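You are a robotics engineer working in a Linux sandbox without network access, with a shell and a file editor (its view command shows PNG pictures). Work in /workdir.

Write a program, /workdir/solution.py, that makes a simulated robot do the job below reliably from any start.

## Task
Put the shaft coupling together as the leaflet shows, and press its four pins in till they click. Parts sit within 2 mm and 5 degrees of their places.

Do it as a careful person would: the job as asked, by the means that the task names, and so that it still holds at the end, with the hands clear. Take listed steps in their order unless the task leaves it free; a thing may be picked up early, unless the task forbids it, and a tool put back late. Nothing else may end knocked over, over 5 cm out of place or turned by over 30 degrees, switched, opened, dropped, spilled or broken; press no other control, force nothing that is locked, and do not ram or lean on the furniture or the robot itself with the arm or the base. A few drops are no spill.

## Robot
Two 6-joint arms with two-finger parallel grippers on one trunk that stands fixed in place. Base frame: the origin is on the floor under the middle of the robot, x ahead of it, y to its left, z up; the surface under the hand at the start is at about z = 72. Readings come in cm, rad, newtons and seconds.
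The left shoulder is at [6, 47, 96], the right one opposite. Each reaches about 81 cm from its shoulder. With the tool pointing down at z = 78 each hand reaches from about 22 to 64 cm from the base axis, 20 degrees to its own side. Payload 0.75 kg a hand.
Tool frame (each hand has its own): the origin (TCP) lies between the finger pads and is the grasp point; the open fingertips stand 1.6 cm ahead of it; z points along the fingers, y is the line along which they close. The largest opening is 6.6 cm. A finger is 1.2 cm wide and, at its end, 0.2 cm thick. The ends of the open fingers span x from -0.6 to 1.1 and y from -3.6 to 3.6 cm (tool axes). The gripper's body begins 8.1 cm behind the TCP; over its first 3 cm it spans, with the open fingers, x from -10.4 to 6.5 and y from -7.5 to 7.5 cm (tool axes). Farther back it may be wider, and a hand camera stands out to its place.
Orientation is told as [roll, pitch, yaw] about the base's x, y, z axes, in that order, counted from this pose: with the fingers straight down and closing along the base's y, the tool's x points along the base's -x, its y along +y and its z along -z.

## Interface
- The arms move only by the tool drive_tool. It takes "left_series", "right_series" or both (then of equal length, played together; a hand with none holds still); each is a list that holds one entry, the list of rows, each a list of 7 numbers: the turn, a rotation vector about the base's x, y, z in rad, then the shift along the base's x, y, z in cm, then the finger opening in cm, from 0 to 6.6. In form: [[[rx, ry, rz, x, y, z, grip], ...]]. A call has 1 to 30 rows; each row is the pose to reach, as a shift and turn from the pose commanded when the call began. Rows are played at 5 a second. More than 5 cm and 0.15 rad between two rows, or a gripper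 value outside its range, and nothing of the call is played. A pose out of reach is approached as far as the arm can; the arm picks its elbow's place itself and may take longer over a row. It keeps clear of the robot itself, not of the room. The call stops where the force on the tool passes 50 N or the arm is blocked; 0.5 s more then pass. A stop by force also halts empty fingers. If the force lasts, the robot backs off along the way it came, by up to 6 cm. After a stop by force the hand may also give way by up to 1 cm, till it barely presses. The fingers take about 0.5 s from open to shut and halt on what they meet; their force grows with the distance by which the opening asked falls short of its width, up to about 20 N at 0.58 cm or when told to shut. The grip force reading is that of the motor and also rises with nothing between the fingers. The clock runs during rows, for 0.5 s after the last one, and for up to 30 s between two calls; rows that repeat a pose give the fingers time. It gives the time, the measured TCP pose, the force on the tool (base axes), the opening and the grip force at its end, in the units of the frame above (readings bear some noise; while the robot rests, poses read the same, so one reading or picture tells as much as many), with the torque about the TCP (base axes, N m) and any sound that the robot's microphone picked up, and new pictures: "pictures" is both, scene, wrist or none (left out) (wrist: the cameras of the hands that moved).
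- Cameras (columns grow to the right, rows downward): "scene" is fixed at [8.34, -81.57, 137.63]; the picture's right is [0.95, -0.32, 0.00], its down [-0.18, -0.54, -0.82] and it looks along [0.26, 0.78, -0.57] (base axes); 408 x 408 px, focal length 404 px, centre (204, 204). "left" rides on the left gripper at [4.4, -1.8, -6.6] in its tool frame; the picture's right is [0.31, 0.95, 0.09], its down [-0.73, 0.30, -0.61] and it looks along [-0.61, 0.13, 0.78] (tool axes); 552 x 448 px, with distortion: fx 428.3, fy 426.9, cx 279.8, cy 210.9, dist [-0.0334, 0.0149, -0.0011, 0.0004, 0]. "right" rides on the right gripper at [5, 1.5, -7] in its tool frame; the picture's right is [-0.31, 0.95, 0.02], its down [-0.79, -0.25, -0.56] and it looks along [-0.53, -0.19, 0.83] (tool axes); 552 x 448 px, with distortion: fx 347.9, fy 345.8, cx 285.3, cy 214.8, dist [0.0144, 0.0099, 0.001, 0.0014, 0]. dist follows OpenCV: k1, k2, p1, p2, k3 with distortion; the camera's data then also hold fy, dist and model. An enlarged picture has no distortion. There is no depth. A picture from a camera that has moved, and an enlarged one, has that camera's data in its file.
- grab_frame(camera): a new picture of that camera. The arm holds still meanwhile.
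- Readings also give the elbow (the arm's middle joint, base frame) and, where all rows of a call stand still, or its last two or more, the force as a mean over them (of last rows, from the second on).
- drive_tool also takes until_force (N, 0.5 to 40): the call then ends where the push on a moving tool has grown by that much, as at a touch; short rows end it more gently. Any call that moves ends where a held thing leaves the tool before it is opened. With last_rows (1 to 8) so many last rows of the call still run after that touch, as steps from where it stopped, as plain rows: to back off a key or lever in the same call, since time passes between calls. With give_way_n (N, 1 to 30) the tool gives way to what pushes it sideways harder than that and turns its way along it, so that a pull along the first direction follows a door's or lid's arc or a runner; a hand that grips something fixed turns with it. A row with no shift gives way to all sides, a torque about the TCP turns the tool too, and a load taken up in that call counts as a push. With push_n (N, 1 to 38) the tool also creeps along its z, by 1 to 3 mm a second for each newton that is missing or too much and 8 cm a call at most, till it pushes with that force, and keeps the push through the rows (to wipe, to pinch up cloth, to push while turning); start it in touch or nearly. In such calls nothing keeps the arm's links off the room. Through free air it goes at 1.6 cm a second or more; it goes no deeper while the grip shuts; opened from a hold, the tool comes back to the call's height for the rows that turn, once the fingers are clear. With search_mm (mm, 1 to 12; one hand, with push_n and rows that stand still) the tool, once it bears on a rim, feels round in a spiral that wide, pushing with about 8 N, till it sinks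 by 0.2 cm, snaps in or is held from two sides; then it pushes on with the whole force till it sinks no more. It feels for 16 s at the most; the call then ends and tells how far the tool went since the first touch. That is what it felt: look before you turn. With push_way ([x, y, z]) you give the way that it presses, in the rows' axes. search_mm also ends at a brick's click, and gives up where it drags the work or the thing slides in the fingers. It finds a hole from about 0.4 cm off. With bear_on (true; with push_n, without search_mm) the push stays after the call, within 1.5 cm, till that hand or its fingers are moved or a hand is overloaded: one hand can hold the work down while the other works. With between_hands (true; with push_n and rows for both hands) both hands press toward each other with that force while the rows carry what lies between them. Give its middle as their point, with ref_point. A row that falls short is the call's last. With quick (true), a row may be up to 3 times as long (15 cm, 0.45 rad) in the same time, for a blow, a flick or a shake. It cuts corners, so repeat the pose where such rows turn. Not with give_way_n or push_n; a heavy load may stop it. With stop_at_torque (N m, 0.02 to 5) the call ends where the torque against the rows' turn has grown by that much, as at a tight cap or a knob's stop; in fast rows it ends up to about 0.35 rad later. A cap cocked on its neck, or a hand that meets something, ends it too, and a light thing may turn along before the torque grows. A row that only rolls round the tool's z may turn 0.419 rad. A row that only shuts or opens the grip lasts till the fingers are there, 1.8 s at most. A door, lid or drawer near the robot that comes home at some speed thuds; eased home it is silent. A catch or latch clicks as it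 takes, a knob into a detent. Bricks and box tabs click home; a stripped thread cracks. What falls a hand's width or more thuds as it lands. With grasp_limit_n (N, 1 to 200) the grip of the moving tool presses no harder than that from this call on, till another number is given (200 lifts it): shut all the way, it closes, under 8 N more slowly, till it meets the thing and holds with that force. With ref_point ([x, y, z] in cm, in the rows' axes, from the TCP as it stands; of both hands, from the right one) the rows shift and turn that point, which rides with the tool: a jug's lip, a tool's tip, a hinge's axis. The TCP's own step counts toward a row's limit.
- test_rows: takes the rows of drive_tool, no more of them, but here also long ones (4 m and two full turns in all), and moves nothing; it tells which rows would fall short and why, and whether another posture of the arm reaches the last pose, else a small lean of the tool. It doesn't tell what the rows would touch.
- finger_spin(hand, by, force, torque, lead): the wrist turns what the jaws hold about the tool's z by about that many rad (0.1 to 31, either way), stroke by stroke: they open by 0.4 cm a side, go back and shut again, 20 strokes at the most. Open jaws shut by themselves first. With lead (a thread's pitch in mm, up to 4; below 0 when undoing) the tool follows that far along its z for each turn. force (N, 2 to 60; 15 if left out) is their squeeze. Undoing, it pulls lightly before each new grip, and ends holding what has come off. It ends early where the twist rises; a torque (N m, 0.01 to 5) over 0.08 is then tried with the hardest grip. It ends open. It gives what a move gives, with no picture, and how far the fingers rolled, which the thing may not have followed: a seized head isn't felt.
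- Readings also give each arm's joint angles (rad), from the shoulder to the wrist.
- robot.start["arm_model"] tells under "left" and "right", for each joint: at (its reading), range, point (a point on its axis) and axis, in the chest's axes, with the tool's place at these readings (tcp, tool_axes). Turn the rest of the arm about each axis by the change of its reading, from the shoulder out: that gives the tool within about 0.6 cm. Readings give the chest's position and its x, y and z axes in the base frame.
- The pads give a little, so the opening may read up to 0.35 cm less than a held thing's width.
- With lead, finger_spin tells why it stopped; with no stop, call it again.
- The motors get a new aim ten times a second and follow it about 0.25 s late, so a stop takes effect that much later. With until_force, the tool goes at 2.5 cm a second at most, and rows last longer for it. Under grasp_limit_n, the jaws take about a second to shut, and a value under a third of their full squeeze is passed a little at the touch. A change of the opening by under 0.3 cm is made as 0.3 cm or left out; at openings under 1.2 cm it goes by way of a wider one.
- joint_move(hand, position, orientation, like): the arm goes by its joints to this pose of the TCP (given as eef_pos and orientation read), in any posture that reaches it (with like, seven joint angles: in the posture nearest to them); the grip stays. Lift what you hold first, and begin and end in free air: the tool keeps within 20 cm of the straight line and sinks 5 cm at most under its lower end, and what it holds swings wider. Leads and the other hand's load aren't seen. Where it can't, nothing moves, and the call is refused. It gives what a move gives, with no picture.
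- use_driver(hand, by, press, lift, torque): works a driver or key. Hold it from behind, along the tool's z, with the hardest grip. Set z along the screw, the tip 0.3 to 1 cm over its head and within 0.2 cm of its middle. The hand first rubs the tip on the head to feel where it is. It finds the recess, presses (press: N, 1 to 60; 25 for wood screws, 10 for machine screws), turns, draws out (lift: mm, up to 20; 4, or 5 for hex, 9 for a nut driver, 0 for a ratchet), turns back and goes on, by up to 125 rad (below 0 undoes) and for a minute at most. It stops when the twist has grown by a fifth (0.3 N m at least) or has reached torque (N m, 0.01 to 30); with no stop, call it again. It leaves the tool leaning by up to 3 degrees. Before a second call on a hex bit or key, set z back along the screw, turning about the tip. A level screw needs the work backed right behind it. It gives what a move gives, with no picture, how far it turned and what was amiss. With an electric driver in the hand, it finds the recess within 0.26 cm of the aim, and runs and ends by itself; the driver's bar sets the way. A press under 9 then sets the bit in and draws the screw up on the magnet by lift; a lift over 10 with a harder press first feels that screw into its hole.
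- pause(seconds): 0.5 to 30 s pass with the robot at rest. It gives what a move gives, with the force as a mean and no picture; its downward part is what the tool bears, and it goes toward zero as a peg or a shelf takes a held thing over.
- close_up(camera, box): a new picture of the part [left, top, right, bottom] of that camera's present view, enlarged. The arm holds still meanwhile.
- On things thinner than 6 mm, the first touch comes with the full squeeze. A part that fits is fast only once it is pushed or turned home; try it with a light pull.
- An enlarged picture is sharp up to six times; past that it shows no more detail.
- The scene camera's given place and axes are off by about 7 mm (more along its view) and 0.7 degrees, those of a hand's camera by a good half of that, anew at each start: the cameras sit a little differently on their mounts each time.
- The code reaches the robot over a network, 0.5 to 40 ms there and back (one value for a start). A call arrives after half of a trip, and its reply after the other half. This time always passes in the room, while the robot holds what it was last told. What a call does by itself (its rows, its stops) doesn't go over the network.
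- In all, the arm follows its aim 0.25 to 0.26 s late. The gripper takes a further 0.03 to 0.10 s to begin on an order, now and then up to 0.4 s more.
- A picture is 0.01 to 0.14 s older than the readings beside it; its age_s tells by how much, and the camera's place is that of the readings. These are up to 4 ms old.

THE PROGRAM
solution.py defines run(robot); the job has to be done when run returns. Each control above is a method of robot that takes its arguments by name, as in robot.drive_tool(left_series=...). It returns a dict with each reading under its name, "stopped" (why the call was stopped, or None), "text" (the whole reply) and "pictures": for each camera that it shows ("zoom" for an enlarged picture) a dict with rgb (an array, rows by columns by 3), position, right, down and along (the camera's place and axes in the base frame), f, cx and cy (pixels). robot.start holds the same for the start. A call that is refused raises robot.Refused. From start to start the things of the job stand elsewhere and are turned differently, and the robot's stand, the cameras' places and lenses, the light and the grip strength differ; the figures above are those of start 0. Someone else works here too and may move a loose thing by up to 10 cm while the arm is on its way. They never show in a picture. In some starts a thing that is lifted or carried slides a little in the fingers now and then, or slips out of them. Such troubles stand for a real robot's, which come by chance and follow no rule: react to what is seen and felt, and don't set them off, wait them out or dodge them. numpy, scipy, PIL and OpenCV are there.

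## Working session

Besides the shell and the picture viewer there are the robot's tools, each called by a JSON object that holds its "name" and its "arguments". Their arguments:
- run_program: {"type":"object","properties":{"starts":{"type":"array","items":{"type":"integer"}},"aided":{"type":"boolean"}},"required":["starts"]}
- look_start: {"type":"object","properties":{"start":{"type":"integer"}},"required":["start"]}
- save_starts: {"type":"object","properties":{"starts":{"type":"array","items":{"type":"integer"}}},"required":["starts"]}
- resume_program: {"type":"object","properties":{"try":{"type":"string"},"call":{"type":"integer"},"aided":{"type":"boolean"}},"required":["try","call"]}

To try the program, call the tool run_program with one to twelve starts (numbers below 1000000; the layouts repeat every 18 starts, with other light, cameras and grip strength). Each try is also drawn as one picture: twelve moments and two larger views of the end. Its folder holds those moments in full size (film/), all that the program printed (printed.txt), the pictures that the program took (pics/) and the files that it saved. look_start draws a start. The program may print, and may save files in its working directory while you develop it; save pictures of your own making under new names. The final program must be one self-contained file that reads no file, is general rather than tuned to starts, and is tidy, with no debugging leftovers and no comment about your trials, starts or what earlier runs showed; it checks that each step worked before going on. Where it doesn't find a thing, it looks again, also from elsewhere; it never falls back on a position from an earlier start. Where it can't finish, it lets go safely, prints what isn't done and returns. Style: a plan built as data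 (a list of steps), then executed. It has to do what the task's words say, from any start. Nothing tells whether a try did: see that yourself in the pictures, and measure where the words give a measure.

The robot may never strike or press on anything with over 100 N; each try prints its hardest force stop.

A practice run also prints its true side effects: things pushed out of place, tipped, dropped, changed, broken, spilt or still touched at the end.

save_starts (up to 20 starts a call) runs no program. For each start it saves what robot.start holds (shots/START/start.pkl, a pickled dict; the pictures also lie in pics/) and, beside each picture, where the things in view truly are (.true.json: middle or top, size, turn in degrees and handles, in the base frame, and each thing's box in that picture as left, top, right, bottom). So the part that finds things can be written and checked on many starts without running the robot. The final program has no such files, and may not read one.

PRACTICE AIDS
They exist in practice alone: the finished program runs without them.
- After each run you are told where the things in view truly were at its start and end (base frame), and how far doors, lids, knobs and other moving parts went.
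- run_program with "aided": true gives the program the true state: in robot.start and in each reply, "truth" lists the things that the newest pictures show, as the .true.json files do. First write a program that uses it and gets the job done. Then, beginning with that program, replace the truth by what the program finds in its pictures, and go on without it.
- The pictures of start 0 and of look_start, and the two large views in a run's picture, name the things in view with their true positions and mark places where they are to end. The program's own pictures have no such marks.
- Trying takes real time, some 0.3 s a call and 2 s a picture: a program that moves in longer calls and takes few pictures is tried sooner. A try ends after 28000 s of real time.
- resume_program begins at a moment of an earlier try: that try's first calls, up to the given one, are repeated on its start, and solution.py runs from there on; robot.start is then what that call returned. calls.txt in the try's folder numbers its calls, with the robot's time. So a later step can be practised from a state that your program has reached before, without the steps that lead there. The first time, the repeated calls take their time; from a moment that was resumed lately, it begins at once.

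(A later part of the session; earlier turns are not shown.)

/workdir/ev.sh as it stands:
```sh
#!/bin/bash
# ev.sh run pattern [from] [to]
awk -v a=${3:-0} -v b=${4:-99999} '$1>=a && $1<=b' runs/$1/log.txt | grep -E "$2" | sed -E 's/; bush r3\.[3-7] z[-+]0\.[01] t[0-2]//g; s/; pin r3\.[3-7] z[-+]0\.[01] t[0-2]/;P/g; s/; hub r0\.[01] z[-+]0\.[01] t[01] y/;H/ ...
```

```bash
cd /workdir && ls && wc -l src/*.py && ./ev.sh 058_start105 "felt|pinched|SETBACK" | head -60
```

```text
__pycache__
base.py
base_old.py
build.sh
cl.py
debug.py
ed.py
ev.sh
exp.py
exp_common.py
fit0.py
ins.py
lay.py
lg.sh
lint.py
mont.py
o.txt
o1.txt
o2.txt
obs.pkl
ov.py
pics
plot.py
prof.py
runs
shots
show.py
solution.py
src
src_bak_029
src_bak_050
start0
t1.py
t10.py
t11.py
t12.py
t13.py
t14.py
t15.py
t16.py
t17.py
t18.py
t19.py
t2.py
t20.py
t21.py
t22.py
t3.py
t4.py
t5.py
t6.py
t7.py
t8.py
t9.py
v
x1.py
x2.py
x3.py
x4.py
x5.py
x6.py
x7.py
x8.py
  136 src/a_geometry.py
  139 src/b_shapes.py
  238 src/c_vision.py
   63 src/d_chain.py
  249 src/e_arm.py
  165 src/f_hand.py
  628 src/g_job.py
 1618 total
145 felt down 0.46 [-0.40 0.20 0.30]
168 felt down -0.06 [-0.80 -1.10 -0.30]
169 pinched 2.02 [0.96 2.31 0.]
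171 SETBACK the bush lay too close to something T 34.5,1.3/-177/0; bush r3.5 z+0.5 t0
230 felt down 0.57 [-0.80 1.20 5.70]
252 felt down 0.12 [0.30 0.10 -0.60]
253 pinched 2.02 [0.49 2.45 0.]
255 SETBACK the bush lay too close to something T 34.5,1.3/-177/0; bush r3.5 z+0.5 t0
315 felt down 0.53 [-0.60 1.20 4.80]
337 felt down 0.05 [-2.40 0.50 0.10]
338 pinched 2.02 [0.96 2.31 0.]
340 SETBACK the bush lay too close to something T 34.5,1.3/-177/0; bush r3.5 z+0.5 t0
401 felt down 0.57 [0.30 0.60 6.00]
423 felt down 0.06 [-0.20 -0.80 0.10]
424 pinched 2.05 [0.49 2.45 0.]
426 SETBACK the bush lay too close to something T 34.5,1.3/-177/0; bush r3.5 z+0.5 t0
486 felt down 0.60 [-1.10 0.70 0.30]
508 felt down 0.10 [-1.10 0.40 -0.60]
509 pinched 2.02 [0.96 2.31 0.]
511 SETBACK the bush lay too close to something T 34.5,1.3/-177/0; bush r3.5 z+0.5 t0
```

```bash
cd /workdir && cat src/g_job.py
```

```text
# ---------------------------------------------------------------- the job

@dataclass(frozen=True)
class Fit:
    """How a small part goes into the four holes of a large one."""
    part: Shape
    base: Shape
    entry: float  # how deep it goes in lightly
    grip_depth: float  # how deep the fingers push it before they let go
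    pushes: tuple  # the forces (N) with which they do so, each with the radius of its stirring
    swivel: float  # how far the hand may face away from the radius through the hole
    press_opening: float
    overshoot: float  # how far past its seat it is pressed unless it clicks
    give: float  # fingertips that get farther past the seat than this have missed it


BUSHES = Fit(BUSH, HALF, entry=0.35, grip_depth=0.75, pushes=((3, 0.15), (10, 0.1), (17, 0.1)),
             swivel=0.9, press_opening=1.3, overshoot=0.28, give=0.8)
PINS = Fit(PIN, HUB, entry=0.7, grip_depth=1.7, pushes=((3, 0.3), (8, 0.1)),
           swivel=0.42, press_opening=0.7, overshoot=0.4, give=0.38)
ENTRY = 0.7  # how deep a part has to be in or on another to be guided by it
HUB_SEAT = HALF_FACE + BUSH.proud
OVER_SHAFT = UP * (HALF.height + GRASPS[HUB].height + 0.3)  # the fingertips before they lower the hub
TRAY_FLOOR = 0.4
EASY_REACH = 56.0  # from a shoulder, with the fingers straight down
ELBOW_ROOM = 29.5  # the least x of the coupling at which the hands get all round it
STRAY = 8.0  # how far from the trays and the coupling a fallen part is looked for
ATTEMPTS = 10
LOOKOUTS = [vec(x, y, 0) for x in (38, 50, 26) for y in (4, 20, 36, -4, -20, -36)]


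class Job:
    """The work on the coupling. A step's method returns True once it has seen that the step is done."""

    def __init__(self, robot):
        self.robot, state = robot, dict(robot.start)
        self.hands = [Hand(robot, side, state) for side in ("left", "right")]
        self.parked = set()
        self.table, self.table_doubt = 72.0, 2.4
        self.places = {}
        self.trays, self.work_area = [], 100 * CIRCLE
        self.top = HALF
        self.proof = np.zeros(4)  # by hole; from 1 on its part is taken to be home

    # ---- moving about

    @property
    def clear(self):
        """The height at which things pass over the coupling."""
        return self.table + HUB_SEAT + HUB.height + 1.5

    def make_way(self, hand):
        """Take the other hand out of a hand's way, unless it holds something out to it."""
        if not self.other(hand).load:
            self.park(self.other(hand))
        self.parked.discard(hand)

    def travel(self, hand, goal):
        self.make_way(hand)
        hand.travel(goal, self.clear + (hand.load.grasp.height if hand.load else 0))

    def park(self, hand):
        if hand not in self.parked:
            hand.travel(hand_at(vec(30, 0.85 * hand.chain.shoulder[1], self.table + 26)), self.clear)
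            self.parked.add(hand)

    def hover(self, hand, point, height, yaw, pitch):
        """Bring the fingertips to a height over a point, and as far back as the camera needs to see it."""
        self.make_way(hand)
        for rise in height + np.arange(0, 10, 1.5):
            back = 0.55 * max(rise - 3, 0) + np.tan(pitch) * rise
            goal = hand_at(point + UP * rise - back * heading(yaw), yaw, pitch)
            if hand.has_room(goal):
                break
        self.travel(hand, goal)

    def nearest_hand(self, point):
        return min(self.hands, key=lambda hand: norm(point - hand.chain.shoulder))

    def other(self, hand):
        return self.hands[hand is self.hands[0]]

    def facings(self, hand, point, swivel):
        """Yaws for a hand at a point, the easiest first, within `swivel` of the line through the coupling's axis."""
        radius = bearing(point - self.places[self.top].p)
        yaws = hand.outward(point) + vec(*sorted(np.linspace(-2.4, 2.4, 25), key=abs))
        return yaws[np.abs(wrap(yaws - radius, np.pi)) < swivel]

    # ---- finding things

    def in_reach(self, point):
        return norm((point - self.nearest_hand(point).chain.shoulder)[:2]) < 72 and point[0] < 64

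    def foot_height(self, shape):
        return self.table + (0 if shape is HALF else HUB_SEAT if shape is self.top else TRAY_FLOOR)

    def coupling_hull(self):
        return [np.vstack(self.top.hulls(self.places[self.top], 1.0))] if self.top in self.places else []

    def known_table(self):
        """The corners of the part of the table where the trays and the coupling stand."""
        return np.vstack([*self.trays, self.places[self.top](HALF.radius * CIRCLE)])

    def confirm(self, hand, shape, pose):
        """Note the place of a part that has been spotted, unless it is only a picture; tells whether it is real."""
        real = shape.insert or any(depth_in(tray, [pose.p]) > 0 for tray in self.trays) or hand.is_solid(shape, pose)
        if real:
            self.places[shape] = pose
        return real

    def find(self, hand, view, shape, fallen=True):
        """Look for a part in a hand's present view, standing or else fallen over; notes its place if it is there."""
        foot = self.foot_height(shape)
        hidden = hand.placed(view).cover(*hand.hulls(0.3), *(self.coupling_hull() if shape.redness else []))
        for guess in list(filter(self.in_reach, candidates(view, hidden, shape, foot)))[:4]:
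            level = hand.level
            pose = hand.spot(shape, Pose(guess), 1.2, 2.5, least=0.68 if shape.redness else 0.5)
            if pose and self.in_reach(pose.p) and abs(pose.p[2] - foot) < self.table_doubt:
                if self.confirm(hand, shape, pose):
                    return True
            hand.level = level
        if shape.redness and fallen:
            spots = filter(self.in_reach, warm_spots(view, hidden, foot + 1.0, shape.redness))
            for middle in [spot for spot in spots if depth_in(self.work_area, [spot]) > -STRAY][:3]:
                pose = hand.spot_fallen(shape, middle)
                if pose and self.confirm(hand, shape, pose):
                    return True
        return False

    def look_down(self, spot):
        """Look at a spot on the table from high up; gives the hand that does so and its view."""
        hand, target = self.nearest_hand(spot), vec(*spot[:2], self.table)
        eye = vec(np.clip(target[0] - 8, 22, 27), target[1], self.table + 36)
        pose = hand_at(eye, 0, np.arctan2(target[0] - eye[0], 36) + 0.05 + np.arcsin(hand.lens.pose.axis[0]))
        self.travel(hand, pose.moved(eye - pose(hand.lens.pose.p)))
        hand.grip(WIDE_OPEN)
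        view = hand.view()
        hand.check_lens(view)
        return hand, view

    def search(self, shape):
        """Find a part, beginning where one was last seen, and there with those that stand."""
        spots = LOOKOUTS
        if shape in self.places:
            last = self.places[shape].p
            spots = [last] + sorted(LOOKOUTS, key=lambda spot: norm((spot - last)[:2]))
        looks = [(spot, False) for spot in spots[:4]] + [(spot, True) for spot in spots]
        if not any(self.find(*self.look_down(spot), shape, fallen) for spot, fallen in looks):
            raise Setback(f"no {shape.name} is to be found")

    def close_in(self, hand, shape):
        """Hover over a part with open fingers and see where it is; looks for it anew if it has been moved."""
        for _ in range(4):
            guess = self.places[shape]
            yaw, top = hand.outward(guess.p), guess(UP * shape.face)
            pitch = max(norm((top - hand.chain.shoulder)[:2]) - EASY_REACH - 5, 0) / hand.chain.hand_length
            self.hover(hand, top, 9.5, yaw, min(pitch, 0.7))
            hand.grip(WIDE_OPEN)
            pose = hand.spot(shape, guess, 2.2, 1.5, least=0.55 if shape.redness else 0.42)
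            if pose:
                self.places[shape] = pose
                return pose
            if shape is self.top:
                self.proof[:] = 0
            if not self.find(hand, hand.view(), shape):
                self.search(shape)
        raise Setback(f"the {shape.name} cannot be made out from close by")

    def keep_near(self, hand):
        """Hover over the coupling and see where it is; slides it back first if it has got out of reach."""
        self.close_in(hand, self.top)
        if self.top is HALF and self.work_spot(3.5) is not None:
            self.bring_near()
            self.close_in(hand, HALF)

    def empty_holes(self, hand, fit):
        self.keep_near(hand)
        filled = filled_holes(*hand.last_look(), fit.base, self.places[fit.base])
        log("filled", filled, true_state(hand.state))  # DEBUG
        return [hole for hole in range(4) if hole not in filled]

    # ---- handling things

    def straddle(self, hand, shape, grasp, yaw, pitch):
        """Lower the open fingers round a part that has just been seen from close by; tells whether they got down."""
        def at(rise):
            return hand_at(self.places[shape](UP * grasp.height) + UP * (rise - grasp.sink), yaw, pitch)

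        if norm(twist(hand.tool, at(0))[3:]) > 0.15:
            self.travel(hand, at(hand.above(at(0))))
        hand.slide(at(grasp.cover + 2.5), pace=2.0)
        hand.go(at(grasp.cover + 0.8))
        self.places[shape] = hand.see(shape, self.places[shape], 1.0)
        hand.grip(grasp.opening)
        hand.go(at(grasp.cover + 0.4))
        hand.settle(at(grasp.cover if grasp.sink else 0), within=0.1)
        return not grasp.sink or hand.feel_down(at(0))

    def straddle_along(self, hand, shape, grasp, way):
        """Lower the open fingers round a part so that they close along a direction."""
        middle = self.places[shape](shape.middle)
        yaw = hand.outward(middle) + wrap(bearing(way) + QUARTER - hand.outward(middle), np.pi)
        self.straddle(hand, shape, grasp, *hand.stance(middle, [yaw], pitches_from(0)))

    def pull_free(self, hand, shape):
        """Pinch a lying part by its ends and lay it where there is room for the fingers beside it."""
        pose = self.close_in(hand, shape)
        if lies(pose):
            way, grasp = hand.roomy_way(shape, pose), END_GRASPS[shape]
            self.straddle_along(hand, shape, grasp, pose.axis)
            hand.grip(0, *grasp.squeezes)
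            log("pinched", hand.width, way)  # DEBUG
            if hand.width < grasp.width + 0.12:  # wider, and the tray's rim is caught with it
                hand.slide(hand.tool.moved(way + 0.15 * UP), pace=0.4)
            hand.grip(grasp.opening)
            hand.slide(hand.tool.moved(UP * 3), pace=0.5)

    def lay_down(self, hand):
        """Tip over a pin that has landed on its head."""
        way = hand.roomy_way(PIN, self.places[PIN])
        self.straddle_along(hand, PIN, FOOT_GRASP, way)
        hand.slide(hand.tool.moved(1.5 * way), pace=0.3)

    def take(self, hand, shape, yaw, pitch):
        """Close the fingers on a part that has just been seen from close by."""
        grasp = (SIDE_GRASPS if lies(self.places[shape]) else GRASPS)[shape]
        if not self.straddle(hand, shape, grasp, yaw, pitch):
            self.pull_free(hand, shape)
            raise Setback(f"the {shape.name} lay too close to something")
        pose = self.places[shape]
        hand.load = Load(shape, grasp, centred(hand.tool.inverse @ pose), pose, hand.level, (yaw, pitch))
        for squeeze in grasp.squeezes:
            hand.grip(0, squeeze)
        log("took", shape.name, hand.width, hand.load.seat.p, hand.load.seat.axis)  # DEBUG
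        hand.check_width()

    def pick_up(self, hand, shape, pitch):
        """Take a small part so that it is upright when the hand has about this pitch; gives the exact pitch."""
        was_lying = lies(self.places[shape])
        pose = self.close_in(hand, shape)
        if lies(pose) != was_lying:
            raise Setback(f"the {shape.name} is not as it was")
        if shape is PIN and slant(pose) > 2.6:
            self.lay_down(hand)
            raise Setback("the pin stood on its head")
        outward = hand.outward(pose.p)
        if shape is BUSH and lies(pose) and pose.axis @ heading(outward) < 0:
            pose = self.places[shape] = pose @ Pose(UP * BUSH.height, FINGERS_DOWN)
        tip = pose(UP * GRASPS[shape].height)
        if slant(pose) > 0.2:
            yaws = [outward + np.clip(wrap(bearing(pose.axis) - outward), -2.9, 2.9)]
            pitches = sorted(np.arange(-0.5, 0.5, 0.05), key=lambda own: abs(own + slant(pose) - pitch))
        else:
            swivel = np.interp(norm((tip - self.places[self.top].p)[:2]), (7, 9, 10), (0.2, 0.7, 1.6))
            yaws, pitches = self.facings(hand, tip, swivel)[:11 if pitch < 0.2 else 19], pitches_from(pitch)
        yaw, pitch = hand.stance(tip, yaws, pitches)
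        log("stance", np.degrees([yaw, yaw - outward, pitch, slant(pose)]))  # DEBUG
        self.take(hand, shape, yaw, pitch)
        return pitch + slant(pose) if slant(pose) > 0.2 else pitch

    def hand_over(self, taker, shape, pitch):
        """Have the other hand pick up a part that lies on its side and hold it out upright, and take it from there."""
        giver = self.other(taker)
        self.pick_up(giver, shape, QUARTER)
        side = np.sign(taker.chain.shoulder[1])
        spot = vec(32, 10 * side, self.table + 19.5)
        across = 0.2 * side
        yaw = across + side * QUARTER
        ready = hand_at(spot + 7 * UP - 16 * heading(yaw), yaw)
        self.travel(giver, ready)
        try:
            giver.check_load()
            giver.slide(giver.carrying(Pose(spot), yaw, QUARTER), pace=2.0)
            log('given', giver.joints, giver.held.p, giver.held.axis)  # DEBUG
            self.hover(taker, giver.held(UP * shape.height), 6.5, across, pitch)
            taker.grip(WIDE_OPEN)
            self.places[shape] = taker.see(shape, giver.held, 2.2)
            taker.grip(4.5)
            self.take(taker, shape, across, pitch)
            taker.load.origin = Pose(vec(*self.places[self.top].p[:2] + (9, 0), self.table))
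            self.places[shape], giver.load = giver.load.origin, None
            giver.grip(3.5)
        finally:
            if giver.load:
                self.places[shape], taker.load = giver.load.origin, None
                taker.grip(4.5)
                taker.slide(taker.tool.moved(UP * 4), pace=1.0)
            giver.slide(giver.tool.moved(-8 * giver.tool.axis), pace=1.0)
            giver.slide(ready, pace=2.0)

    def release(self, hand):
        """Let go and draw the fingers off."""
        hand.relax()
        load, hand.load = hand.load, None
        hand.grip(load.grasp.width + 1.0)
        if load.shape is HUB:
            hand.trim = np.zeros(6)
        hand.slide(hand.tool.moved(UP * (load.grasp.cover + 1.0)), pace=0.5)

    def put_back(self, hand):
        """Stand a held part where it was taken from."""
        load = hand.load
        if hand.width < 0.6:
            hand.load = None
            return
        hand.level = load.level
        goal = hand.carrying(load.origin, *load.stance)
< truncated lines 310-314 >
...and.slide(goal.moved(-UP * 0.1))
            self.places[load.shape] = load.origin
        self.release(hand)

    def mouth(self, fit, hole, height=0.0):
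        """The point at a height over a hole."""
        return self.places[fit.base](hole_offset(hole) + UP * (fit.base.face + height))

    def stance(self, hand, fit, hole, pitches, spare=1.5):
        """The yaw and pitch with which a hand can work at a hole."""
        point = self.mouth(fit, hole, fit.part.height)
        return hand.stance(point, self.facings(hand, point, fit.swivel), pitches, spare)

    def approach(self, hand, fit, hole, yaw, pitch, overhang=0.0):
        """Go to where the whole base is in view on the way to a hole, and see it afresh."""
        height = fit.base.height - fit.base.face + overhang + 1.5
        self.hover(hand, (self.mouth(fit, hole) + self.places[fit.base](UP * fit.base.face)) / 2, height, yaw, pitch)
        self.places[fit.base] = hand.see(fit.base, self.places[fit.base], 1.5)

    def insert(self, hand, fit, hole, yaw, pitch):
        """Set the held part into a hole, as deep as the grip can push it."""
        def over(height):
            return hand.carrying(Pose(self.mouth(fit, hole, height)), yaw, pitch)

        self.approach(hand, fit, hole, yaw, pitch, GRASPS[fit.part].height)
        hand.go(over(4.0))
        for attempt in range(3):
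            hand.slide(over(1.0), pace=1.0)
            if attempt:
                hand.grip(0, GRASPS[fit.part].squeezes[-1])
            hand.go(over(0.9))
            hand.check_load()
            self.places[fit.base] = hand.see(fit.base, self.places[fit.base], 0.5)
            hand.grip(0)
            hand.settle(over(0.2), hand.load.seat.p)
            if hand.work_in(over(0.2), over(-fit.entry)):
                break
        else:
            raise Setback(f"the {fit.part.name} does not enter its hole")
        for force, radius in fit.pushes:
            hand.slide(over(-fit.grip_depth), -force * UP)
            hand.stir(over(-fit.grip_depth), radius, -force * UP)
            log("pushed", hand.above(over(0)), true_state(hand.state))  # DEBUG
            if hand.above(over(-fit.grip_depth)) < 0:
                break
        log("inserted", hand.above(over(0)), true_state(hand.state))  # DEBUG
        self.release(hand)
        log("released", true_state(hand.state))  # DEBUG

    def press(self, hand, fit, hole):
        """Press the part in a hole with the fingertips, and note whether it is heard, felt and seen to be home."""
        def at(z):
            return hand_at(self.mouth(fit, hole, z + 0.55 * np.sin(pitch)), yaw, pitch)

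        yaw, pitch = self.stance(hand, fit, hole, pitches_from(0), spare=0.8)
        top = fit.part.height - ENTRY
        hand.grip(4.5)
        self.approach(hand, fit, hole, yaw, pitch)
        hand.go(at(max(top + 1.2, 3.5)))
        hand.go(at(top + 1.1))
        self.places[fit.base] = hand.see(fit.base, self.places[fit.base], 0.5)
        hand.grip(fit.press_opening)
        hand.settle(at(top + 0.6))
        hand.slide(at(fit.part.height - fit.grip_depth - 0.15), start=at(top + 0.6))
        clicks = hand.clicks
        try:
            *drift, short = hand.press(at(fit.part.proud - fit.overshoot)) - UP * fit.overshoot
        finally:
            self.proof[hole] += hand.clicks > clicks
        hand.slide(hand.tool.moved(UP * 3), pace=1.0)
        if hand.clicks == clicks and norm(drift) < 0.5 and -fit.give < short < -0.1:
            base = hand.see(fit.base, self.places[fit.base], 1.0)
            tops = find_holes(*hand.last_look(), fit.base, base)[1]
            self.proof[hole] += 1 if tops.get(hole, 0) < fit.part.proud + 0.3 else 0.4
            log("tops", tops)  # DEBUG
        log("pressed", hole, np.degrees(pitch), vec(*drift, short), hand.clicks - clicks, true_state(hand.state))  # DEBUG

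    def thread_hub(self, hand, yaw, pitch):
        """Fetch the hub and start it on the shaft, turned so that its holes are about over the bushes."""
        def over(height):
            return half @ Pose(UP * height, turn(UP * quarters * QUARTER)) @ hand.load.seat.inverse

        hub, half = self.places[HUB], self.places[HALF]
        tip = hub(UP * GRASPS[HUB].height)
        square = hand.outward(tip) + wrap(yaw + misalignment(hub, half) - hand.outward(tip), QUARTER)
        pick_yaw, pitch = hand.stance(tip, (square, wrap(square, QUARTER)), pitches_from(pitch))
        hand.settle(hand_at(half(OVER_SHAFT), yaw, pitch), within=0.2)
        half = self.places[HALF] = hand.see(HALF, half)
        level = hand.level
        if norm(self.close_in(hand, HUB).p - hub.p) > 2:
            raise Setback("the hub has been moved")
        self.take(hand, HUB, pick_yaw, pitch)
        hand.check_load()
        hand.level = level
        quarters = np.round((bearing(hand.load.origin.R[:, 0]) + yaw - pick_yaw - bearing(half.R[:, 0])) / QUARTER)
        self.travel(hand, over(HALF.height + 3))
        hand.go(over(HALF.height + 1.5))
        hand.go(over(HALF.height + 1))
        hand.check_load()
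        hand.settle(over(HALF.height + 0.3), hand.load.seat.p)
        self.places[HUB] = half @ Pose(UP * HUB_SEAT)
        if not hand.work_in(over(HALF.height + 0.3), over(HALF.height - ENTRY)):
            raise Setback("the hub does not go onto the shaft")

    def seat_hub(self, hand):
        """Turn the held hub on the shaft till its holes are over the bushes, set it down on them and let go."""
        def over(height, spin=0.0):
            return Pose(half(UP * height), turn(UP * (bearing(hand.held.R[:, 0]) + spin))) @ hand.load.seat.inverse

        half = self.places[HALF]
        hand.slide(over(HUB_SEAT + 0.7), pace=0.15)
        for _ in range(3):
            hand.check_load()
            log("hub turn", np.degrees(misalignment(hand.held, half)), true_state(hand.state))  # DEBUG
            if abs(misalignment(hand.held, half)) < 0.015:
                break
            hand.slide(over(HUB_SEAT + 0.7, -misalignment(hand.held, half)))
        self.places[HUB], self.top, self.proof = Pose(half(UP * HUB_SEAT), hand.held.R), HUB, np.zeros(4)
        hand.slide(hand.tool.moved(-UP * hand.above(over(HUB_SEAT - 0.3))), -UP)
        log("hub short", hand.above(over(HUB_SEAT)), true_state(hand.state))  # DEBUG
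        if hand.above(over(HUB_SEAT)) > 0.5:
            self.top = HALF
            raise Setback("the hub does not come to rest on the bushes")
        self.release(hand)

    def work_spot(self, gain):
        """A place that both hands reach and to which the coupling can slide straight without meeting a tray."""
        def stretch(point):
            farthest = max(norm((point - hand.chain.shoulder)[:2]) for hand in self.hands)
            return max(farthest - EASY_REACH, 0) + 2 * max(ELBOW_ROOM - point[0], 0)

        def cost(spot):
            crowding = max(0, 7 + max(depth_in(tray, [spot])[0] for tray in self.trays))
            return stretch(spot) + 0.15 * norm(spot - here) + 0.8 * crowding

        here = self.places[self.top].p
        if stretch(here) <= gain or not self.trays:
            return None
        known_table = self.known_table()
        for spot in sorted((here + vec(x, y, 0) for x in range(-24, 12) for y in range(-20, 21)), key=cost):
            path = np.linspace(here, spot, 12)
            gaps = [-depth_in(tray, path) for tray in self.trays]
            if depth_in(known_table, [spot])[0] > 1.5 and all(gap.min() >= min(gap[0], 5.0) for gap in gaps):
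                return spot if stretch(spot) < stretch(here) - gain else None
        return None

    def drag(self, hand, shift):
        """Slide what the fingers hold over the table, pulling only as hard as it takes."""
        start, way, pull = hand.tool, unit(shift), 2.0
        for _ in range(30):
            done = (hand.tool.p - start.p) @ way
            if done > norm(shift) - 0.7:
                break
            stride = min(2.5, norm(shift) - done)
            hand.slide(start.moved((done + stride) * way), pull * way, 0.5, start=start.moved(done * way))
            lag = done + stride - (hand.tool.p - start.p) @ way
            log("drag", pull, lag, twist(start, hand.tool), true_state(hand.state))  # DEBUG
            pull = np.clip(pull + 0.6 * lag, 0, 16)

    # ---- steps

    def survey(self):
        """Find the coupling half, the hub and the trays of the small parts, and from them the table's height."""
        for fallen in (False, True):
            missing = [shape for shape in PARTS if shape not in self.places]
            for spot in LOOKOUTS[:6] if missing else []:
                hand, view = self.look_down(spot)
                for shape in missing:
                    if shape.insert and shape not in self.places:
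                        self.find(hand, view, shape)
                    elif shape.redness and self.find(hand, view, shape, fallen):
                        hidden = hand.placed(view).cover(*hand.hulls(0.3), *self.coupling_hull())
                        self.trays.append(tray_outline(view, hidden, self.places[shape].p))
        for shape in PARTS:
            if shape not in self.places:
                self.search(shape)
        self.work_area = self.known_table()
        self.table = np.median([pose.p[2] - self.foot_height(shape) + self.table for shape, pose in self.places.items()])
        self.table_doubt = 1.3
        for hand in self.hands:
            hand.level_doubt = 0.065
        log("table", self.table, trays=(self.trays, self.places))  # DEBUG
        return True

    def bring_near(self, gain=1.5):
        """Slide the coupling half to where both hands reach it, if that brings it `gain` cm nearer."""
        if self.top is not HALF or self.work_spot(gain) is None:
            return True
        hand = self.nearest_hand(self.places[HALF].p)
        here = self.close_in(hand, HALF).p
        spot = self.work_spot(0.0)
        log("work spot", here, spot)  # DEBUG
        if spot is None:
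            return True
        yaw, pitch = hand.outward(here), 0.0
        for end in (spot, here):
            yaw, pitch = hand.stance(end + UP * GRASPS[HALF].height, (yaw, 0.0), pitches_from(pitch))
        self.take(hand, HALF, yaw, pitch)
        self.drag(hand, spot - here)
        self.places[HALF] = Pose(hand.held.p)
        self.release(hand)
        return norm(self.places[HALF].p - spot) < 2

    def fetcher(self, shape):
        """The hand that will hold a small part upright: the nearer one, or the other if the part has fallen over."""
        hand = self.nearest_hand(self.places[shape].p)
        return self.other(hand) if lies(self.places[shape]) else hand

    def set_in(self, fit, count):
        """Fetch a part and set it into a hole, unless `count` holes are filled already."""
        hand = self.fetcher(fit.part)
        empty = self.empty_holes(hand, fit)
        if 4 - len(empty) >= count:
            return True
        hole = max(empty, key=lambda hole: norm(self.mouth(fit, hole) - hand.chain.shoulder))
        self.proof[hole] = 0
        (yaw, pitch), level = self.stance(hand, fit, hole, pitches_from(0)), hand.level
        self.search(fit.part)
        if self.fetcher(fit.part) is not hand:
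            return False
        if lies(self.places[fit.part]):
            self.hand_over(hand, fit.part, pitch)
        else:
            yaw, pitch = self.stance(hand, fit, hole, [self.pick_up(hand, fit.part, pitch)], spare=0.6)
        hand.level = level
        self.insert(hand, fit, hole, yaw, pitch)
        return 5 - len(empty) >= count

    def press_home(self, fit):
        hand = self.nearest_hand(self.places[fit.base].p)
        if self.empty_holes(hand, fit):
            self.set_in(fit, 4)
            return False
        for hole in np.flatnonzero(self.proof < 1):
            self.press(hand, fit, hole)
        return self.proof.min() >= 1

    def mount_hub(self):
        if self.top is HUB:
            return True
        if self.proof.min() < 1 and not self.press_home(BUSHES):
            return False
        hand = self.nearest_hand(self.places[HUB].p)
        on_shaft = norm((self.close_in(hand, HUB).p - self.places[HALF].p)[:2]) < 3
        if not on_shaft:
            self.keep_near(hand)
        over_shaft = self.places[HALF](OVER_SHAFT)
        yaw, pitch = hand.stance(over_shaft, [hand.outward(over_shaft)], pitches_from(0))
        for attempt in range(3):
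            if attempt or on_shaft:
                self.take(hand, HUB, yaw, pitch)
            else:
                self.thread_hub(hand, yaw, pitch)
            self.seat_hub(hand)
            hub = self.places[HUB] = hand.see(HUB, self.places[HUB], 1.0)
            log("hub on half", self.places[HALF].inverse(hub.p), np.degrees(misalignment(hub, self.places[HALF])), true_state(hand.state))  # DEBUG
            if abs(misalignment(hub, self.places[HALF])) < 0.04:
                break
        return True

    def clear_hands(self):
        for hand in self.hands:
            self.park(hand)
        return True

    def recover(self):
        """After a setback: stop pushing and stand what is held back in its place."""
        for hand in self.hands:
            if norm(hand.force):
                hand.relax()
            if hand.load:
                self.put_back(hand)

    def carry_out(self, step):
        """Try a step till it is seen to be done; tells whether it is."""
        for _ in range(ATTEMPTS):
            log("=====", step.aim)  # DEBUG
            try:
                self.recover()
                if step.action(self, *step.arguments):
                    return True
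            except (Setback, self.robot.Refused) as trouble:
                print(f"{step.aim}: {trouble}")
                log("SETBACK", trouble, true_state(self.hands[0].state))  # DEBUG
        return False


@dataclass(frozen=True)
class Step:
    aim: str
    action: object
    arguments: tuple = ()


PLAN = [
    Step("find the parts", Job.survey),
    Step("bring the coupling half within reach of both hands", Job.bring_near),
    *(Step(f"set bush {count} into the coupling half", Job.set_in, (BUSHES, count)) for count in (1, 2, 3, 4)),
    Step("press the bushes home", Job.press_home, (BUSHES,)),
    Step("put the hub on the shaft, its holes over the bushes", Job.mount_hub),
    *(Step(f"set pin {count} into the hub", Job.set_in, (PINS, count)) for count in (1, 2, 3, 4)),
    Step("press the pins in till they click", Job.press_home, (PINS,)),
    Step("take the hands away", Job.clear_hands),
]


def run(robot):
    job = Job(robot)
    for index, step in enumerate(PLAN):
        if not job.carry_out(step):
            job.carry_out(PLAN[-1])
            print("Not done:", "; ".join(step.aim for step in PLAN[index:-1] or [step]))
            return
    print("The coupling is put together.")
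    print("clicks", sum(h.clicks for h in job.hands), "time", job.hands[0].state["time"])  # DEBUG
```

```bash
cd /workdir && cat src/e_arm.py
```

```text
NO_FORCE = np.zeros(3)
WIDE_OPEN = 6.6


class Setback(Exception):
    """Something did not go as meant; the step has to look afresh and try again."""


def hand_at(tip, yaw=0.0, pitch=0.0):
    """The tool pose with its fingertips at a point; it faces along `yaw`, and `pitch` points the fingers that way."""
    R = turn(UP * yaw) @ turn(vec(0, -pitch, 0)) @ FINGERS_DOWN
    return Pose(tip - R @ TIP, R)


def pitches_from(first):
    """Pitches to try, from one on to both sides: forward reaches farther, backward clears the robot's body."""
    return sorted(np.r_[first:0.8:0.04, first - 0.07:-0.5:-0.07], key=lambda pitch: abs(pitch - first))


class Arm:
    """One arm: follows poses and forces in spite of its soft, sticky joints."""
    STIFFNESS = vec(4300, 26500, 22700, 1040, 3700, 1040)  # N cm per rad
    FRICTION = vec(0.0053, 0.0031, 0.0078, 0.0015, 0.0012, 0.0049)  # rad of lag without load
    GEAR_LOSS = vec(0, 0.5, 0, 0, 0, 0)  # share of a joint's load that adds to its friction
    LEAST_STEP = 0.0015  # rad from which on a joint's whole friction is made up for

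    def __init__(self, robot, side, state):
        self.robot, self.side, self.state = robot, side, state
        self.chain = Chain(state["arm_model"][side], vec(*state["chest position"]))
        self.command = self.joints
        self.opening = min(self.width, WIDE_OPEN)
        self.level = np.eye(3)
        self.trim = np.zeros(6)
        self.force = NO_FORCE
        self.clicks = 0

    def sensed(self, name):
        return self.state[f"{self.side}_{name}"]

    @property
    def width(self):
        return self.sensed("gripper_width")

    @property
    def reading(self):
        return Pose(vec(*self.sensed("eef_pos")),
                    Rotation.from_euler("xyz", self.sensed("orientation")).as_matrix() @ FINGERS_DOWN)

    @property
    def joints(self):
        return self.chain.solve(self.reading, vec(*self.sensed("joint angles"))[self.chain.used])

    @property
    def tool(self):
        """The tool's pose, freed of the tilt error that the camera has found in the readings."""
        reading = self.reading
        return Pose(reading.p, self.level @ reading.R)

    def as_read(self, goal):
        return Pose(goal.p, self.level.T @ goal.R)

    def spare_reach(self, goal):
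        return self.chain.spare_reach(self.as_read(goal))

    def wrist_bend(self, goal):
        """How far the fingers point more steeply down than the forearm; in line with it they cannot be steered."""
        span = self.chain.span(self.as_read(goal))
        outward = unit(span * (1, 1, 0))
        return self.chain.forearm_slope(span) + QUARTER - np.arctan2(goal.axis @ outward, -goal.axis[2])

    def series(self, poses):
        """The rows that lead from the present command through poses, as the robot's controls take them."""
        moves = [twist(self.chain.forward(self.command)[0], pose) for pose in poses]
        return {f"{self.side}_series": [[np.r_[move[3:], move[:3], self.opening].tolist() for move in moves]]}

    def has_room(self, goal):
        """Whether the hand stays well clear of the robot's body as it comes down to a pose."""
        way = [self.as_read(goal).moved(shift) for shift in (vec(0, 0, 8), vec(-1.3, 0, -0.3))]
        reply = self.robot.test_rows(**self.series(map(self.chain.within_reach, way)))
        if "every row" not in reply["text"]: log("room", goal.p, reply["text"])  # DEBUG
        return "body" not in reply["text"]

    def stance(self, tip, yaws, pitches, spare=1.5):
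        """The first of the pitches, and with it the first of the yaws, at which the fingertips get to a point."""
        for pitch in pitches:
            for yaw in yaws:
                goal = hand_at(tip, yaw, pitch)
                if self.spare_reach(goal) > spare and self.wrist_bend(goal) > 0.18 and self.has_room(goal):
                    return yaw, pitch
        raise Setback(f"the {self.side} hand cannot reach {tip.round()}")

    def outward(self, point):
        """The bearing of a point from the shoulder."""
        return bearing(point - self.chain.shoulder)

    def joints_for(self, goal, near):
        return self.chain.solve(self.chain.within_reach(self.as_read(goal)), near)

    def aim(self, q, step, force=NO_FORCE):
        """The command that brings the joints to q, coming by `step`, while the fingertips exert a force."""
        tool, jacobian = self.chain.forward(q)
        sag = vec(0, 0.003 + 4.9e-4 * jacobian[2, 1], 3.2e-4 * jacobian[2, 2], 0, 0, 0)
        load = sag + jacobian.T @ np.r_[force, np.cross(tool.R @ TIP, force)] / self.STIFFNESS
        friction = self.FRICTION + self.GEAR_LOSS * np.abs(load)
        return q + self.trim + load + friction * np.clip(step / self.LEAST_STEP, -1, 1)

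    def note(self, reply, command):
        self.state.update(reply)
        self.command = command
        self.clicks += any(sound in str(reply.get("heard")) for sound in ("snap", "click"))
        if reply.get("heard"): log("heard", reply["heard"])  # DEBUG
        if reply["stopped"]:
            self.command, self.force = self.joints, NO_FORCE
            raise Setback(reply["stopped"])

    def go(self, goal):
        """Move a short way through free air: by the joints, or by rows where that is refused, as near the other hand."""
        start = self.joints
        q = self.joints_for(goal, start)
        command = np.clip(self.aim(q, q - start), *self.chain.limits.T)
        pose = self.chain.forward(command)[0]
        like = np.zeros(len(self.chain.used))
        like[self.chain.used] = command
        try:
            self.note(self.robot.joint_move(
                hand=self.side, position=pose.p.tolist(), like=like.tolist(),
                orientation=Rotation.from_matrix(pose.R @ FINGERS_DOWN).as_euler("xyz").tolist()), command)
        except self.robot.Refused:
            log("by rows")  # DEBUG
            self.play([command] * 2)
        self.force = NO_FORCE
        self.trim = 0.97 * self.trim + 0.25 * np.clip(q - self.joints, -0.02, 0.02)

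    def settle(self, goal, point=TIP, within=0.06):
        """Go to a pose again and again until a point that rides with the tool is where it should be."""
        for attempt in range(10):
            self.go(goal)
            miss = self.tool(point) - goal(point)
            if attempt > 2: log("settle", attempt, miss, "spare", round(self.spare_reach(goal), 1), 1000 * (self.joints - self.joints_for(goal, self.joints)))  # DEBUG
            if norm(miss * (1, 1, 0.4)) < within + 0.015 * attempt:
                return
        raise Setback("the hand does not get to its place")

    def play(self, commands, **options):
        """Command a list of joint angles, in rows no longer than the robot takes."""
        rows = [(self.chain.forward(self.command)[0], self.command)]
        for q in commands:
            last = rows[-1][0]
            move = twist(last, self.chain.forward(q)[0])
            count = 1 + int(max(norm(move[:3]) / 4.5, norm(move[3:]) / 0.135))
            rows += [(pose, q) for pose in steps(last, move, count)]
        for first in range(1, len(rows), 30):
            poses, near = zip(*rows[first:first + 30])
            self.note(self.robot.drive_tool(**self.series(poses), **options), self.chain.solve(poses[-1], near[-1]))

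    def follow(self, poses, force):
        """Pass through poses, a row for each, while the force at the fingertips goes over to a new one."""
        q, step, commands = self.joints, np.zeros(6), []
        for count, pose in enumerate(poses, 1):
            before, q = q, self.joints_for(pose, q)
            step = np.clip(step + q - before, -self.LEAST_STEP, self.LEAST_STEP)
            commands.append(self.aim(q, step, self.force + (force - self.force) * count / len(poses)))
        self.force = force
        self.play(commands + commands[-1:])

    def slide(self, goal, force=NO_FORCE, pace=0.2, start=None):
        """Move in a straight line, `pace` cm a row, and end with a force at the fingertips."""
        start = start or self.tool
        move = twist(start, goal)
        count = int(np.ceil(max(norm(move[:3]) / pace, norm(move[3:]) / min(0.15 * pace, 0.11),
                                norm(force - self.force) / 1.5, 2)))
        self.follow(steps(start, move, count), force)

    def stir(self, goal, radius, force):
        """Go round a pose in a level spiral, out to a radius and back in."""
        shares = np.linspace(0, 1, 19)[1:]
        reaches = radius * np.minimum(1.5 * np.sin(np.pi * shares), 1)
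        self.follow([goal.moved(shift) for shift in reaches[:, None] * heading(5 * np.pi * shares)], force)

    def above(self, goal):
        """How far the fingertips are over where they would be at a pose."""
        return self.tool(TIP)[2] - goal(TIP)[2]

    def feel_down(self, goal):
        """Come down in short steps and stir where something is in the way; tells whether the goal was nearly reached."""
        radii = [0.3, 0.6]
        while self.above(goal) > 0.15:
            before = self.above(goal)
            lower = goal.moved(UP * max(before - 0.3, 0))
            self.slide(lower, -UP)
            if before - self.above(goal) < 0.1:
                if not radii:
                    break
                self.stir(lower, radii.pop(0), -UP)
        self.relax()
        log("felt down", self.above(goal), self.sensed("force"))  # DEBUG
        return self.above(goal) < 0.35

    def work_in(self, start, goal):
        """Come down lightly and stir where something catches; tells whether the goal was reached."""
        self.slide(goal, -2 * UP, 0.12, start)
        for radius in (0.1, 0.2, 0.3):
            log("work in", radius, self.tool(TIP) - goal(TIP), true_state(self.state))  # DEBUG
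            if self.above(goal) < 0.15:
                return True
            self.stir(goal, radius, -3 * UP)
        log("work in", "end", self.tool(TIP) - goal(TIP), true_state(self.state))  # DEBUG
        return self.above(goal) < 0.25

    def press(self, goal):
        """Push down ever harder till the goal is reached or the fingertips slide aside, or once more after a click."""
        force, clicks = 3.0, self.clicks
        while force < (31 if self.above(goal) < 0.3 else 41):
            before, clicked = self.above(goal), self.clicks > clicks
            self.slide(goal.moved(UP * (before - 0.25)), -force * UP)
            log("press", force, self.tool(TIP) - goal(TIP), "F", self.sensed("force"), true_state(self.state))  # DEBUG
            if clicked or self.above(goal) < 0.04 or norm((self.tool(TIP) - goal(TIP))[:2]) > 0.6:
                break
            if before - self.above(goal) < 0.15:
                force += 4.0 if force < 15 else 2.5
        miss = self.tool(TIP) - goal(TIP)
        self.relax()
        return miss

    def relax(self):
        """Stop pushing."""
        self.slide(self.tool)

    def untwisted(self, pose):
        """A pose turned about the vertical till the wrist is well within its range."""
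        roll = wrap(bearing(pose.R[:, 1]) - QUARTER - self.outward(pose.p))
        return pose.moved(0, UP * (np.clip(roll, -1.0, 1.0) - roll))

    def travel(self, goal, height):
        """Rise till the fingertips are at a height, cross over, and come down at the goal."""
        start, end = (pose.moved(UP * max(height - pose(TIP)[2], 0)) for pose in (self.tool, goal))
        detour = [self.untwisted(start), self.untwisted(end)] if norm(twist(start, end)[3:]) > 0.5 else []
        for over in (start, *detour, end):
            move = twist(self.tool, over)
            if norm(move[:3]) > 1 or norm(move[3:]) > 0.1:
                self.slide(over, pace=2.5)
        self.go(goal)

    def grip(self, opening, squeeze=200):
        if opening != self.opening or opening == 0:
            self.opening = opening
            self.play([self.command] * 3, grasp_limit_n=squeeze)
```

```bash
cd /workdir && cat src/f_hand.py; cat x3.py; cat build.sh
```

```text
# ---------------------------------------------------------------- hands

@dataclass(frozen=True)
class Grasp:
    """How a part is taken from above."""
    height: float  # along the part, from its foot to the fingertips
    sink: float  # how far below that point of its axis the fingertips go
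    cover: float  # how far the part then reaches up between the fingers
    width: float
    opening: float
    squeezes: tuple  # N, one after the other


GRASPS = {BUSH: Grasp(1.15, 0.0, 0.65, 2.0, 3.3, (4,)), PIN: Grasp(3.1, 0.0, 0.9, 1.6, 3.2, (7, 200)),
          HUB: Grasp(2.3, 0.0, 1.7, 3.8, WIDE_OPEN, (200,)), HALF: Grasp(5.6, 0.0, 2.0, 1.8, 4.0, (200,))}
SIDE_GRASPS = {BUSH: Grasp(0.4, 0.4, 1.5, 2.0, 2.8, (5,)), PIN: Grasp(1.5, 0.35, 1.9, 1.0, 1.9, (7, 200))}
END_GRASPS = {BUSH: Grasp(0.9, 0.2, 1.5, 1.8, 2.8, (5,)), PIN: Grasp(2.0, 0.35, 1.9, 4.0, 5.2, (7,))}
FOOT_GRASP = Grasp(0.7, 0.0, 0.7, 1.0, 3.2, ())


def centred(seat):
    """A part's pose in the tool frame once the closing fingers have lined it up between them."""
    flat = vec(1, 0, 1)
    return Pose(seat.p * flat, turn(swing(seat.axis, seat.axis * flat)) @ seat.R)


@dataclass
class Load:
    """A part in the fingers: how it sits in the tool frame, where it was, and the hand's level and stance there."""
    shape: Shape
    grasp: Grasp
    seat: Pose
    origin: Pose
    level: np.ndarray
    stance: tuple


class Hand(Arm):
    """An arm with its camera and what its fingers hold."""

    def __init__(self, robot, side, state):
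        super().__init__(robot, side, state)
        self.lens = View(robot.grab_frame(camera=side)["pictures"][side], self.reading.inverse)
        self.lens_score, self.level_doubt = 0.5, 0.22
        self.last_view = self.load = None

    def view(self, point=None, radius=None):
        """A new picture: whole, or enlarged round a point."""
        if point is None:
            picture = self.robot.grab_frame(camera=self.side)["pictures"][self.side]
        else:
            local = self.tool.inverse(point)
            half = np.clip(radius * self.lens.scale(local) / self.lens.size[1], 1 / 12, 0.49) * self.lens.size
            middle = np.clip(self.lens.project(local), half, self.lens.size - half)
            box = np.round([*(middle - half), *(middle + half)]).astype(int).tolist()
            picture = self.robot.close_up(camera=self.side, box=box)["pictures"]["zoom"]
        return self.placed(View(picture))

    def placed(self, view):
        view.pose = self.tool @ self.lens.pose
        return view

    @property
    def held(self):
        """The pose of the load."""
        return self.tool @ self.load.seat

    def hulls(self, margin=0.08):
        """The fingers and their load, which hide what lies behind them."""
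        load = self.load.shape.hulls(self.held) if self.load else []
        return Fingers(self.width).hulls(self.tool, margin) + load

    def check_lens(self, view):
        """Learn from the open fingertips in a picture how the camera sits."""
        if self.lens_score < 0.92:
            pose, score = match(view, Fingers(self.width), self.tool, view.cover(), 1.3, 1.3, tilt=0.006)
            log("lens", self.side, round(score, 2), (self.tool.inverse @ pose).p)  # DEBUG
            if score > self.lens_score:
                self.lens.pose, self.lens_score = pose.inverse @ view.pose, score
                self.placed(view)

    def spot(self, shape, guess, across, along, least=0.42):
        """The pose of a part near a guess, or None. What an upright one shows of the vertical levels the readings."""
        view = self.last_view = self.view(guess(shape.middle), 1.15 * shape.extent + across)
        hidden = view.cover(*self.hulls())
        if across > 0.5:
            pose, score = match(view, shape, guess, hidden, across, along)
        else:
            pose, score = refine(view, shape, guess, hidden, across / 2, 0.012)
        lean = swing(pose.axis, UP)
        log("spot", shape.name, round(score, 2), pose.p, "off", pose.p - guess.p, "lean", np.degrees(lean[:2]), pic=(view, shape, pose))  # DEBUG
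        if score < least or norm(swing(pose.axis, guess.axis)) > 0.22:
            return None
        seen = self.tool.inverse @ pose
        if shape.insert or norm(lean) < self.level_doubt:
            self.level = turn(lean) @ self.level
        return self.tool @ seen

    def spot_fallen(self, shape, middle):
        """The pose of a small part that has fallen over near a point, or None."""
        view = self.view(middle, shape.height / 2 + 1.8)
        pose, score = match_fallen(view, shape, middle, view.cover(*self.hulls()))
        log("fallen", shape.name, round(score, 2), pose.p, "off", pose(shape.middle) - middle, "axis", pose.axis, pic=(view, shape, pose))  # DEBUG
        return pose if score > 0.55 and abs(pose(shape.middle)[2] - middle[2]) < 1.7 else None

    def is_solid(self, shape, pose):
        """Whether a part is in the same place when seen from aside, as one that is printed on the leaflet is not."""
        here, level = self.tool, self.level
        sight = unit(here(self.lens.pose.p) - pose.p)
        if slant(pose) > 0.2 and pose.axis @ sight > 0.94:  # a printed disc looks like a part that points at the camera
            return False
        aside = vec(0, np.copysign(0.3, 0.65 * self.chain.shoulder[1] - here.p[1]), 0)
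        self.slide(Pose(pose.p, turn(swing(sight, sight + aside))) @ here.moved(-pose.p), pace=2.5)
        again = self.spot(shape, pose, 2.5, 1.5, least=0.55)
        solid = again is not None and abs(np.cross(again.p - pose.p, sight) @ unit(np.cross(aside, sight))) < 1.3
        log("solid", solid, again and again.p - pose.p)  # DEBUG
        self.level = level
        self.slide(here, pace=2.5)
        return solid

    def roomy_way(self, shape, pose):
        """A short level step from a part in view to where the picture shows the fewest edges."""
        view = self.view()
        hidden = view.cover(*self.hulls(0.3), *shape.hulls(pose, 0.2))
        busy = norm(edge_field(view.tone, hidden, 1.5), axis=2) > 0.35
        return min(2.5 * CIRCLE, key=lambda way: busy[view.cover(pose(shape.middle) + way + 2.8 * CIRCLE)].sum())

    def last_look(self):
        """The view in which a part has just been spotted, and what the hand hides of it."""
        view = self.placed(self.last_view)
        return view, view.cover(*self.hulls())

    def see(self, shape, guess, doubt=0.6):
        """The pose of a part that should be within `doubt` cm of a guess."""
        pose = self.spot(shape, guess, doubt, doubt) or self.spot(shape, guess, doubt + 1, doubt)
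        if pose is None:
            raise Setback(f"the {shape.name} is not where it was")
        return pose

    def check_width(self):
        if not -0.55 < self.load.grasp.width - self.width < (1.1 if self.load.shape is BUSH else 0.55):
            raise Setback(f"the {self.load.shape.name} is not in the fingers")

    def check_load(self):
        """See how the held part sits in the fingers now."""
        self.check_width()
        shape, guess = self.load.shape, self.held
        view = self.view(guess(shape.middle), 1.15 * shape.extent + 0.8)
        hidden = view.cover(*Fingers(self.width).hulls(self.tool))
        if shape is BUSH:
            guess = guess.moved(0, guess.axis * (bearing(self.tool.R[:, 1] @ guess.R) - QUARTER))
        model = SquashedBush(self.width) if shape is BUSH else shape
        pose, score = match(view, model, guess, hidden, 0.5, 0.4)
        log("load", shape.name, round(score, 2), (self.tool.inverse @ pose).p, (self.tool.inverse @ pose).axis, self.width, pic=(view, shape, pose))  # DEBUG
        if score < 0.2:
            raise Setback(f"the {shape.name} sits badly in the fingers")
        self.load.seat = self.tool.inverse @ pose

    def carrying(self, place, yaw, pitch):
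        """The tool pose, near a yaw and pitch, that brings the load's foot and axis to those of a pose."""
        R = hand_at(place.p, yaw, pitch).R
        R = turn(swing(R @ self.load.seat.axis, place.axis)) @ R
        return Pose(place.p - R @ self.load.seat.p, R)
ATTEMPTS = 3
_J = Job.__init__
def _init(self, robot):
    _J(self, robot)
    for h in self.hands: h.go(h.tool)
Job.__init__ = _init
PLAN[1:] = PLAN[3:6] + PLAN[-1:]
#!/bin/bash
# build.sh [debug [extra python]]
cd /workdir
cat src/*.py | grep -v '# DEBUG' > base.py
if [ "$1" = debug ]; then cat src/*.py debug.py > solution.py; echo "$2" >> solution.py; else cp base.py solution.py; fi
python3 -m py_compile solution.py
python3 lint.py solution.py
```

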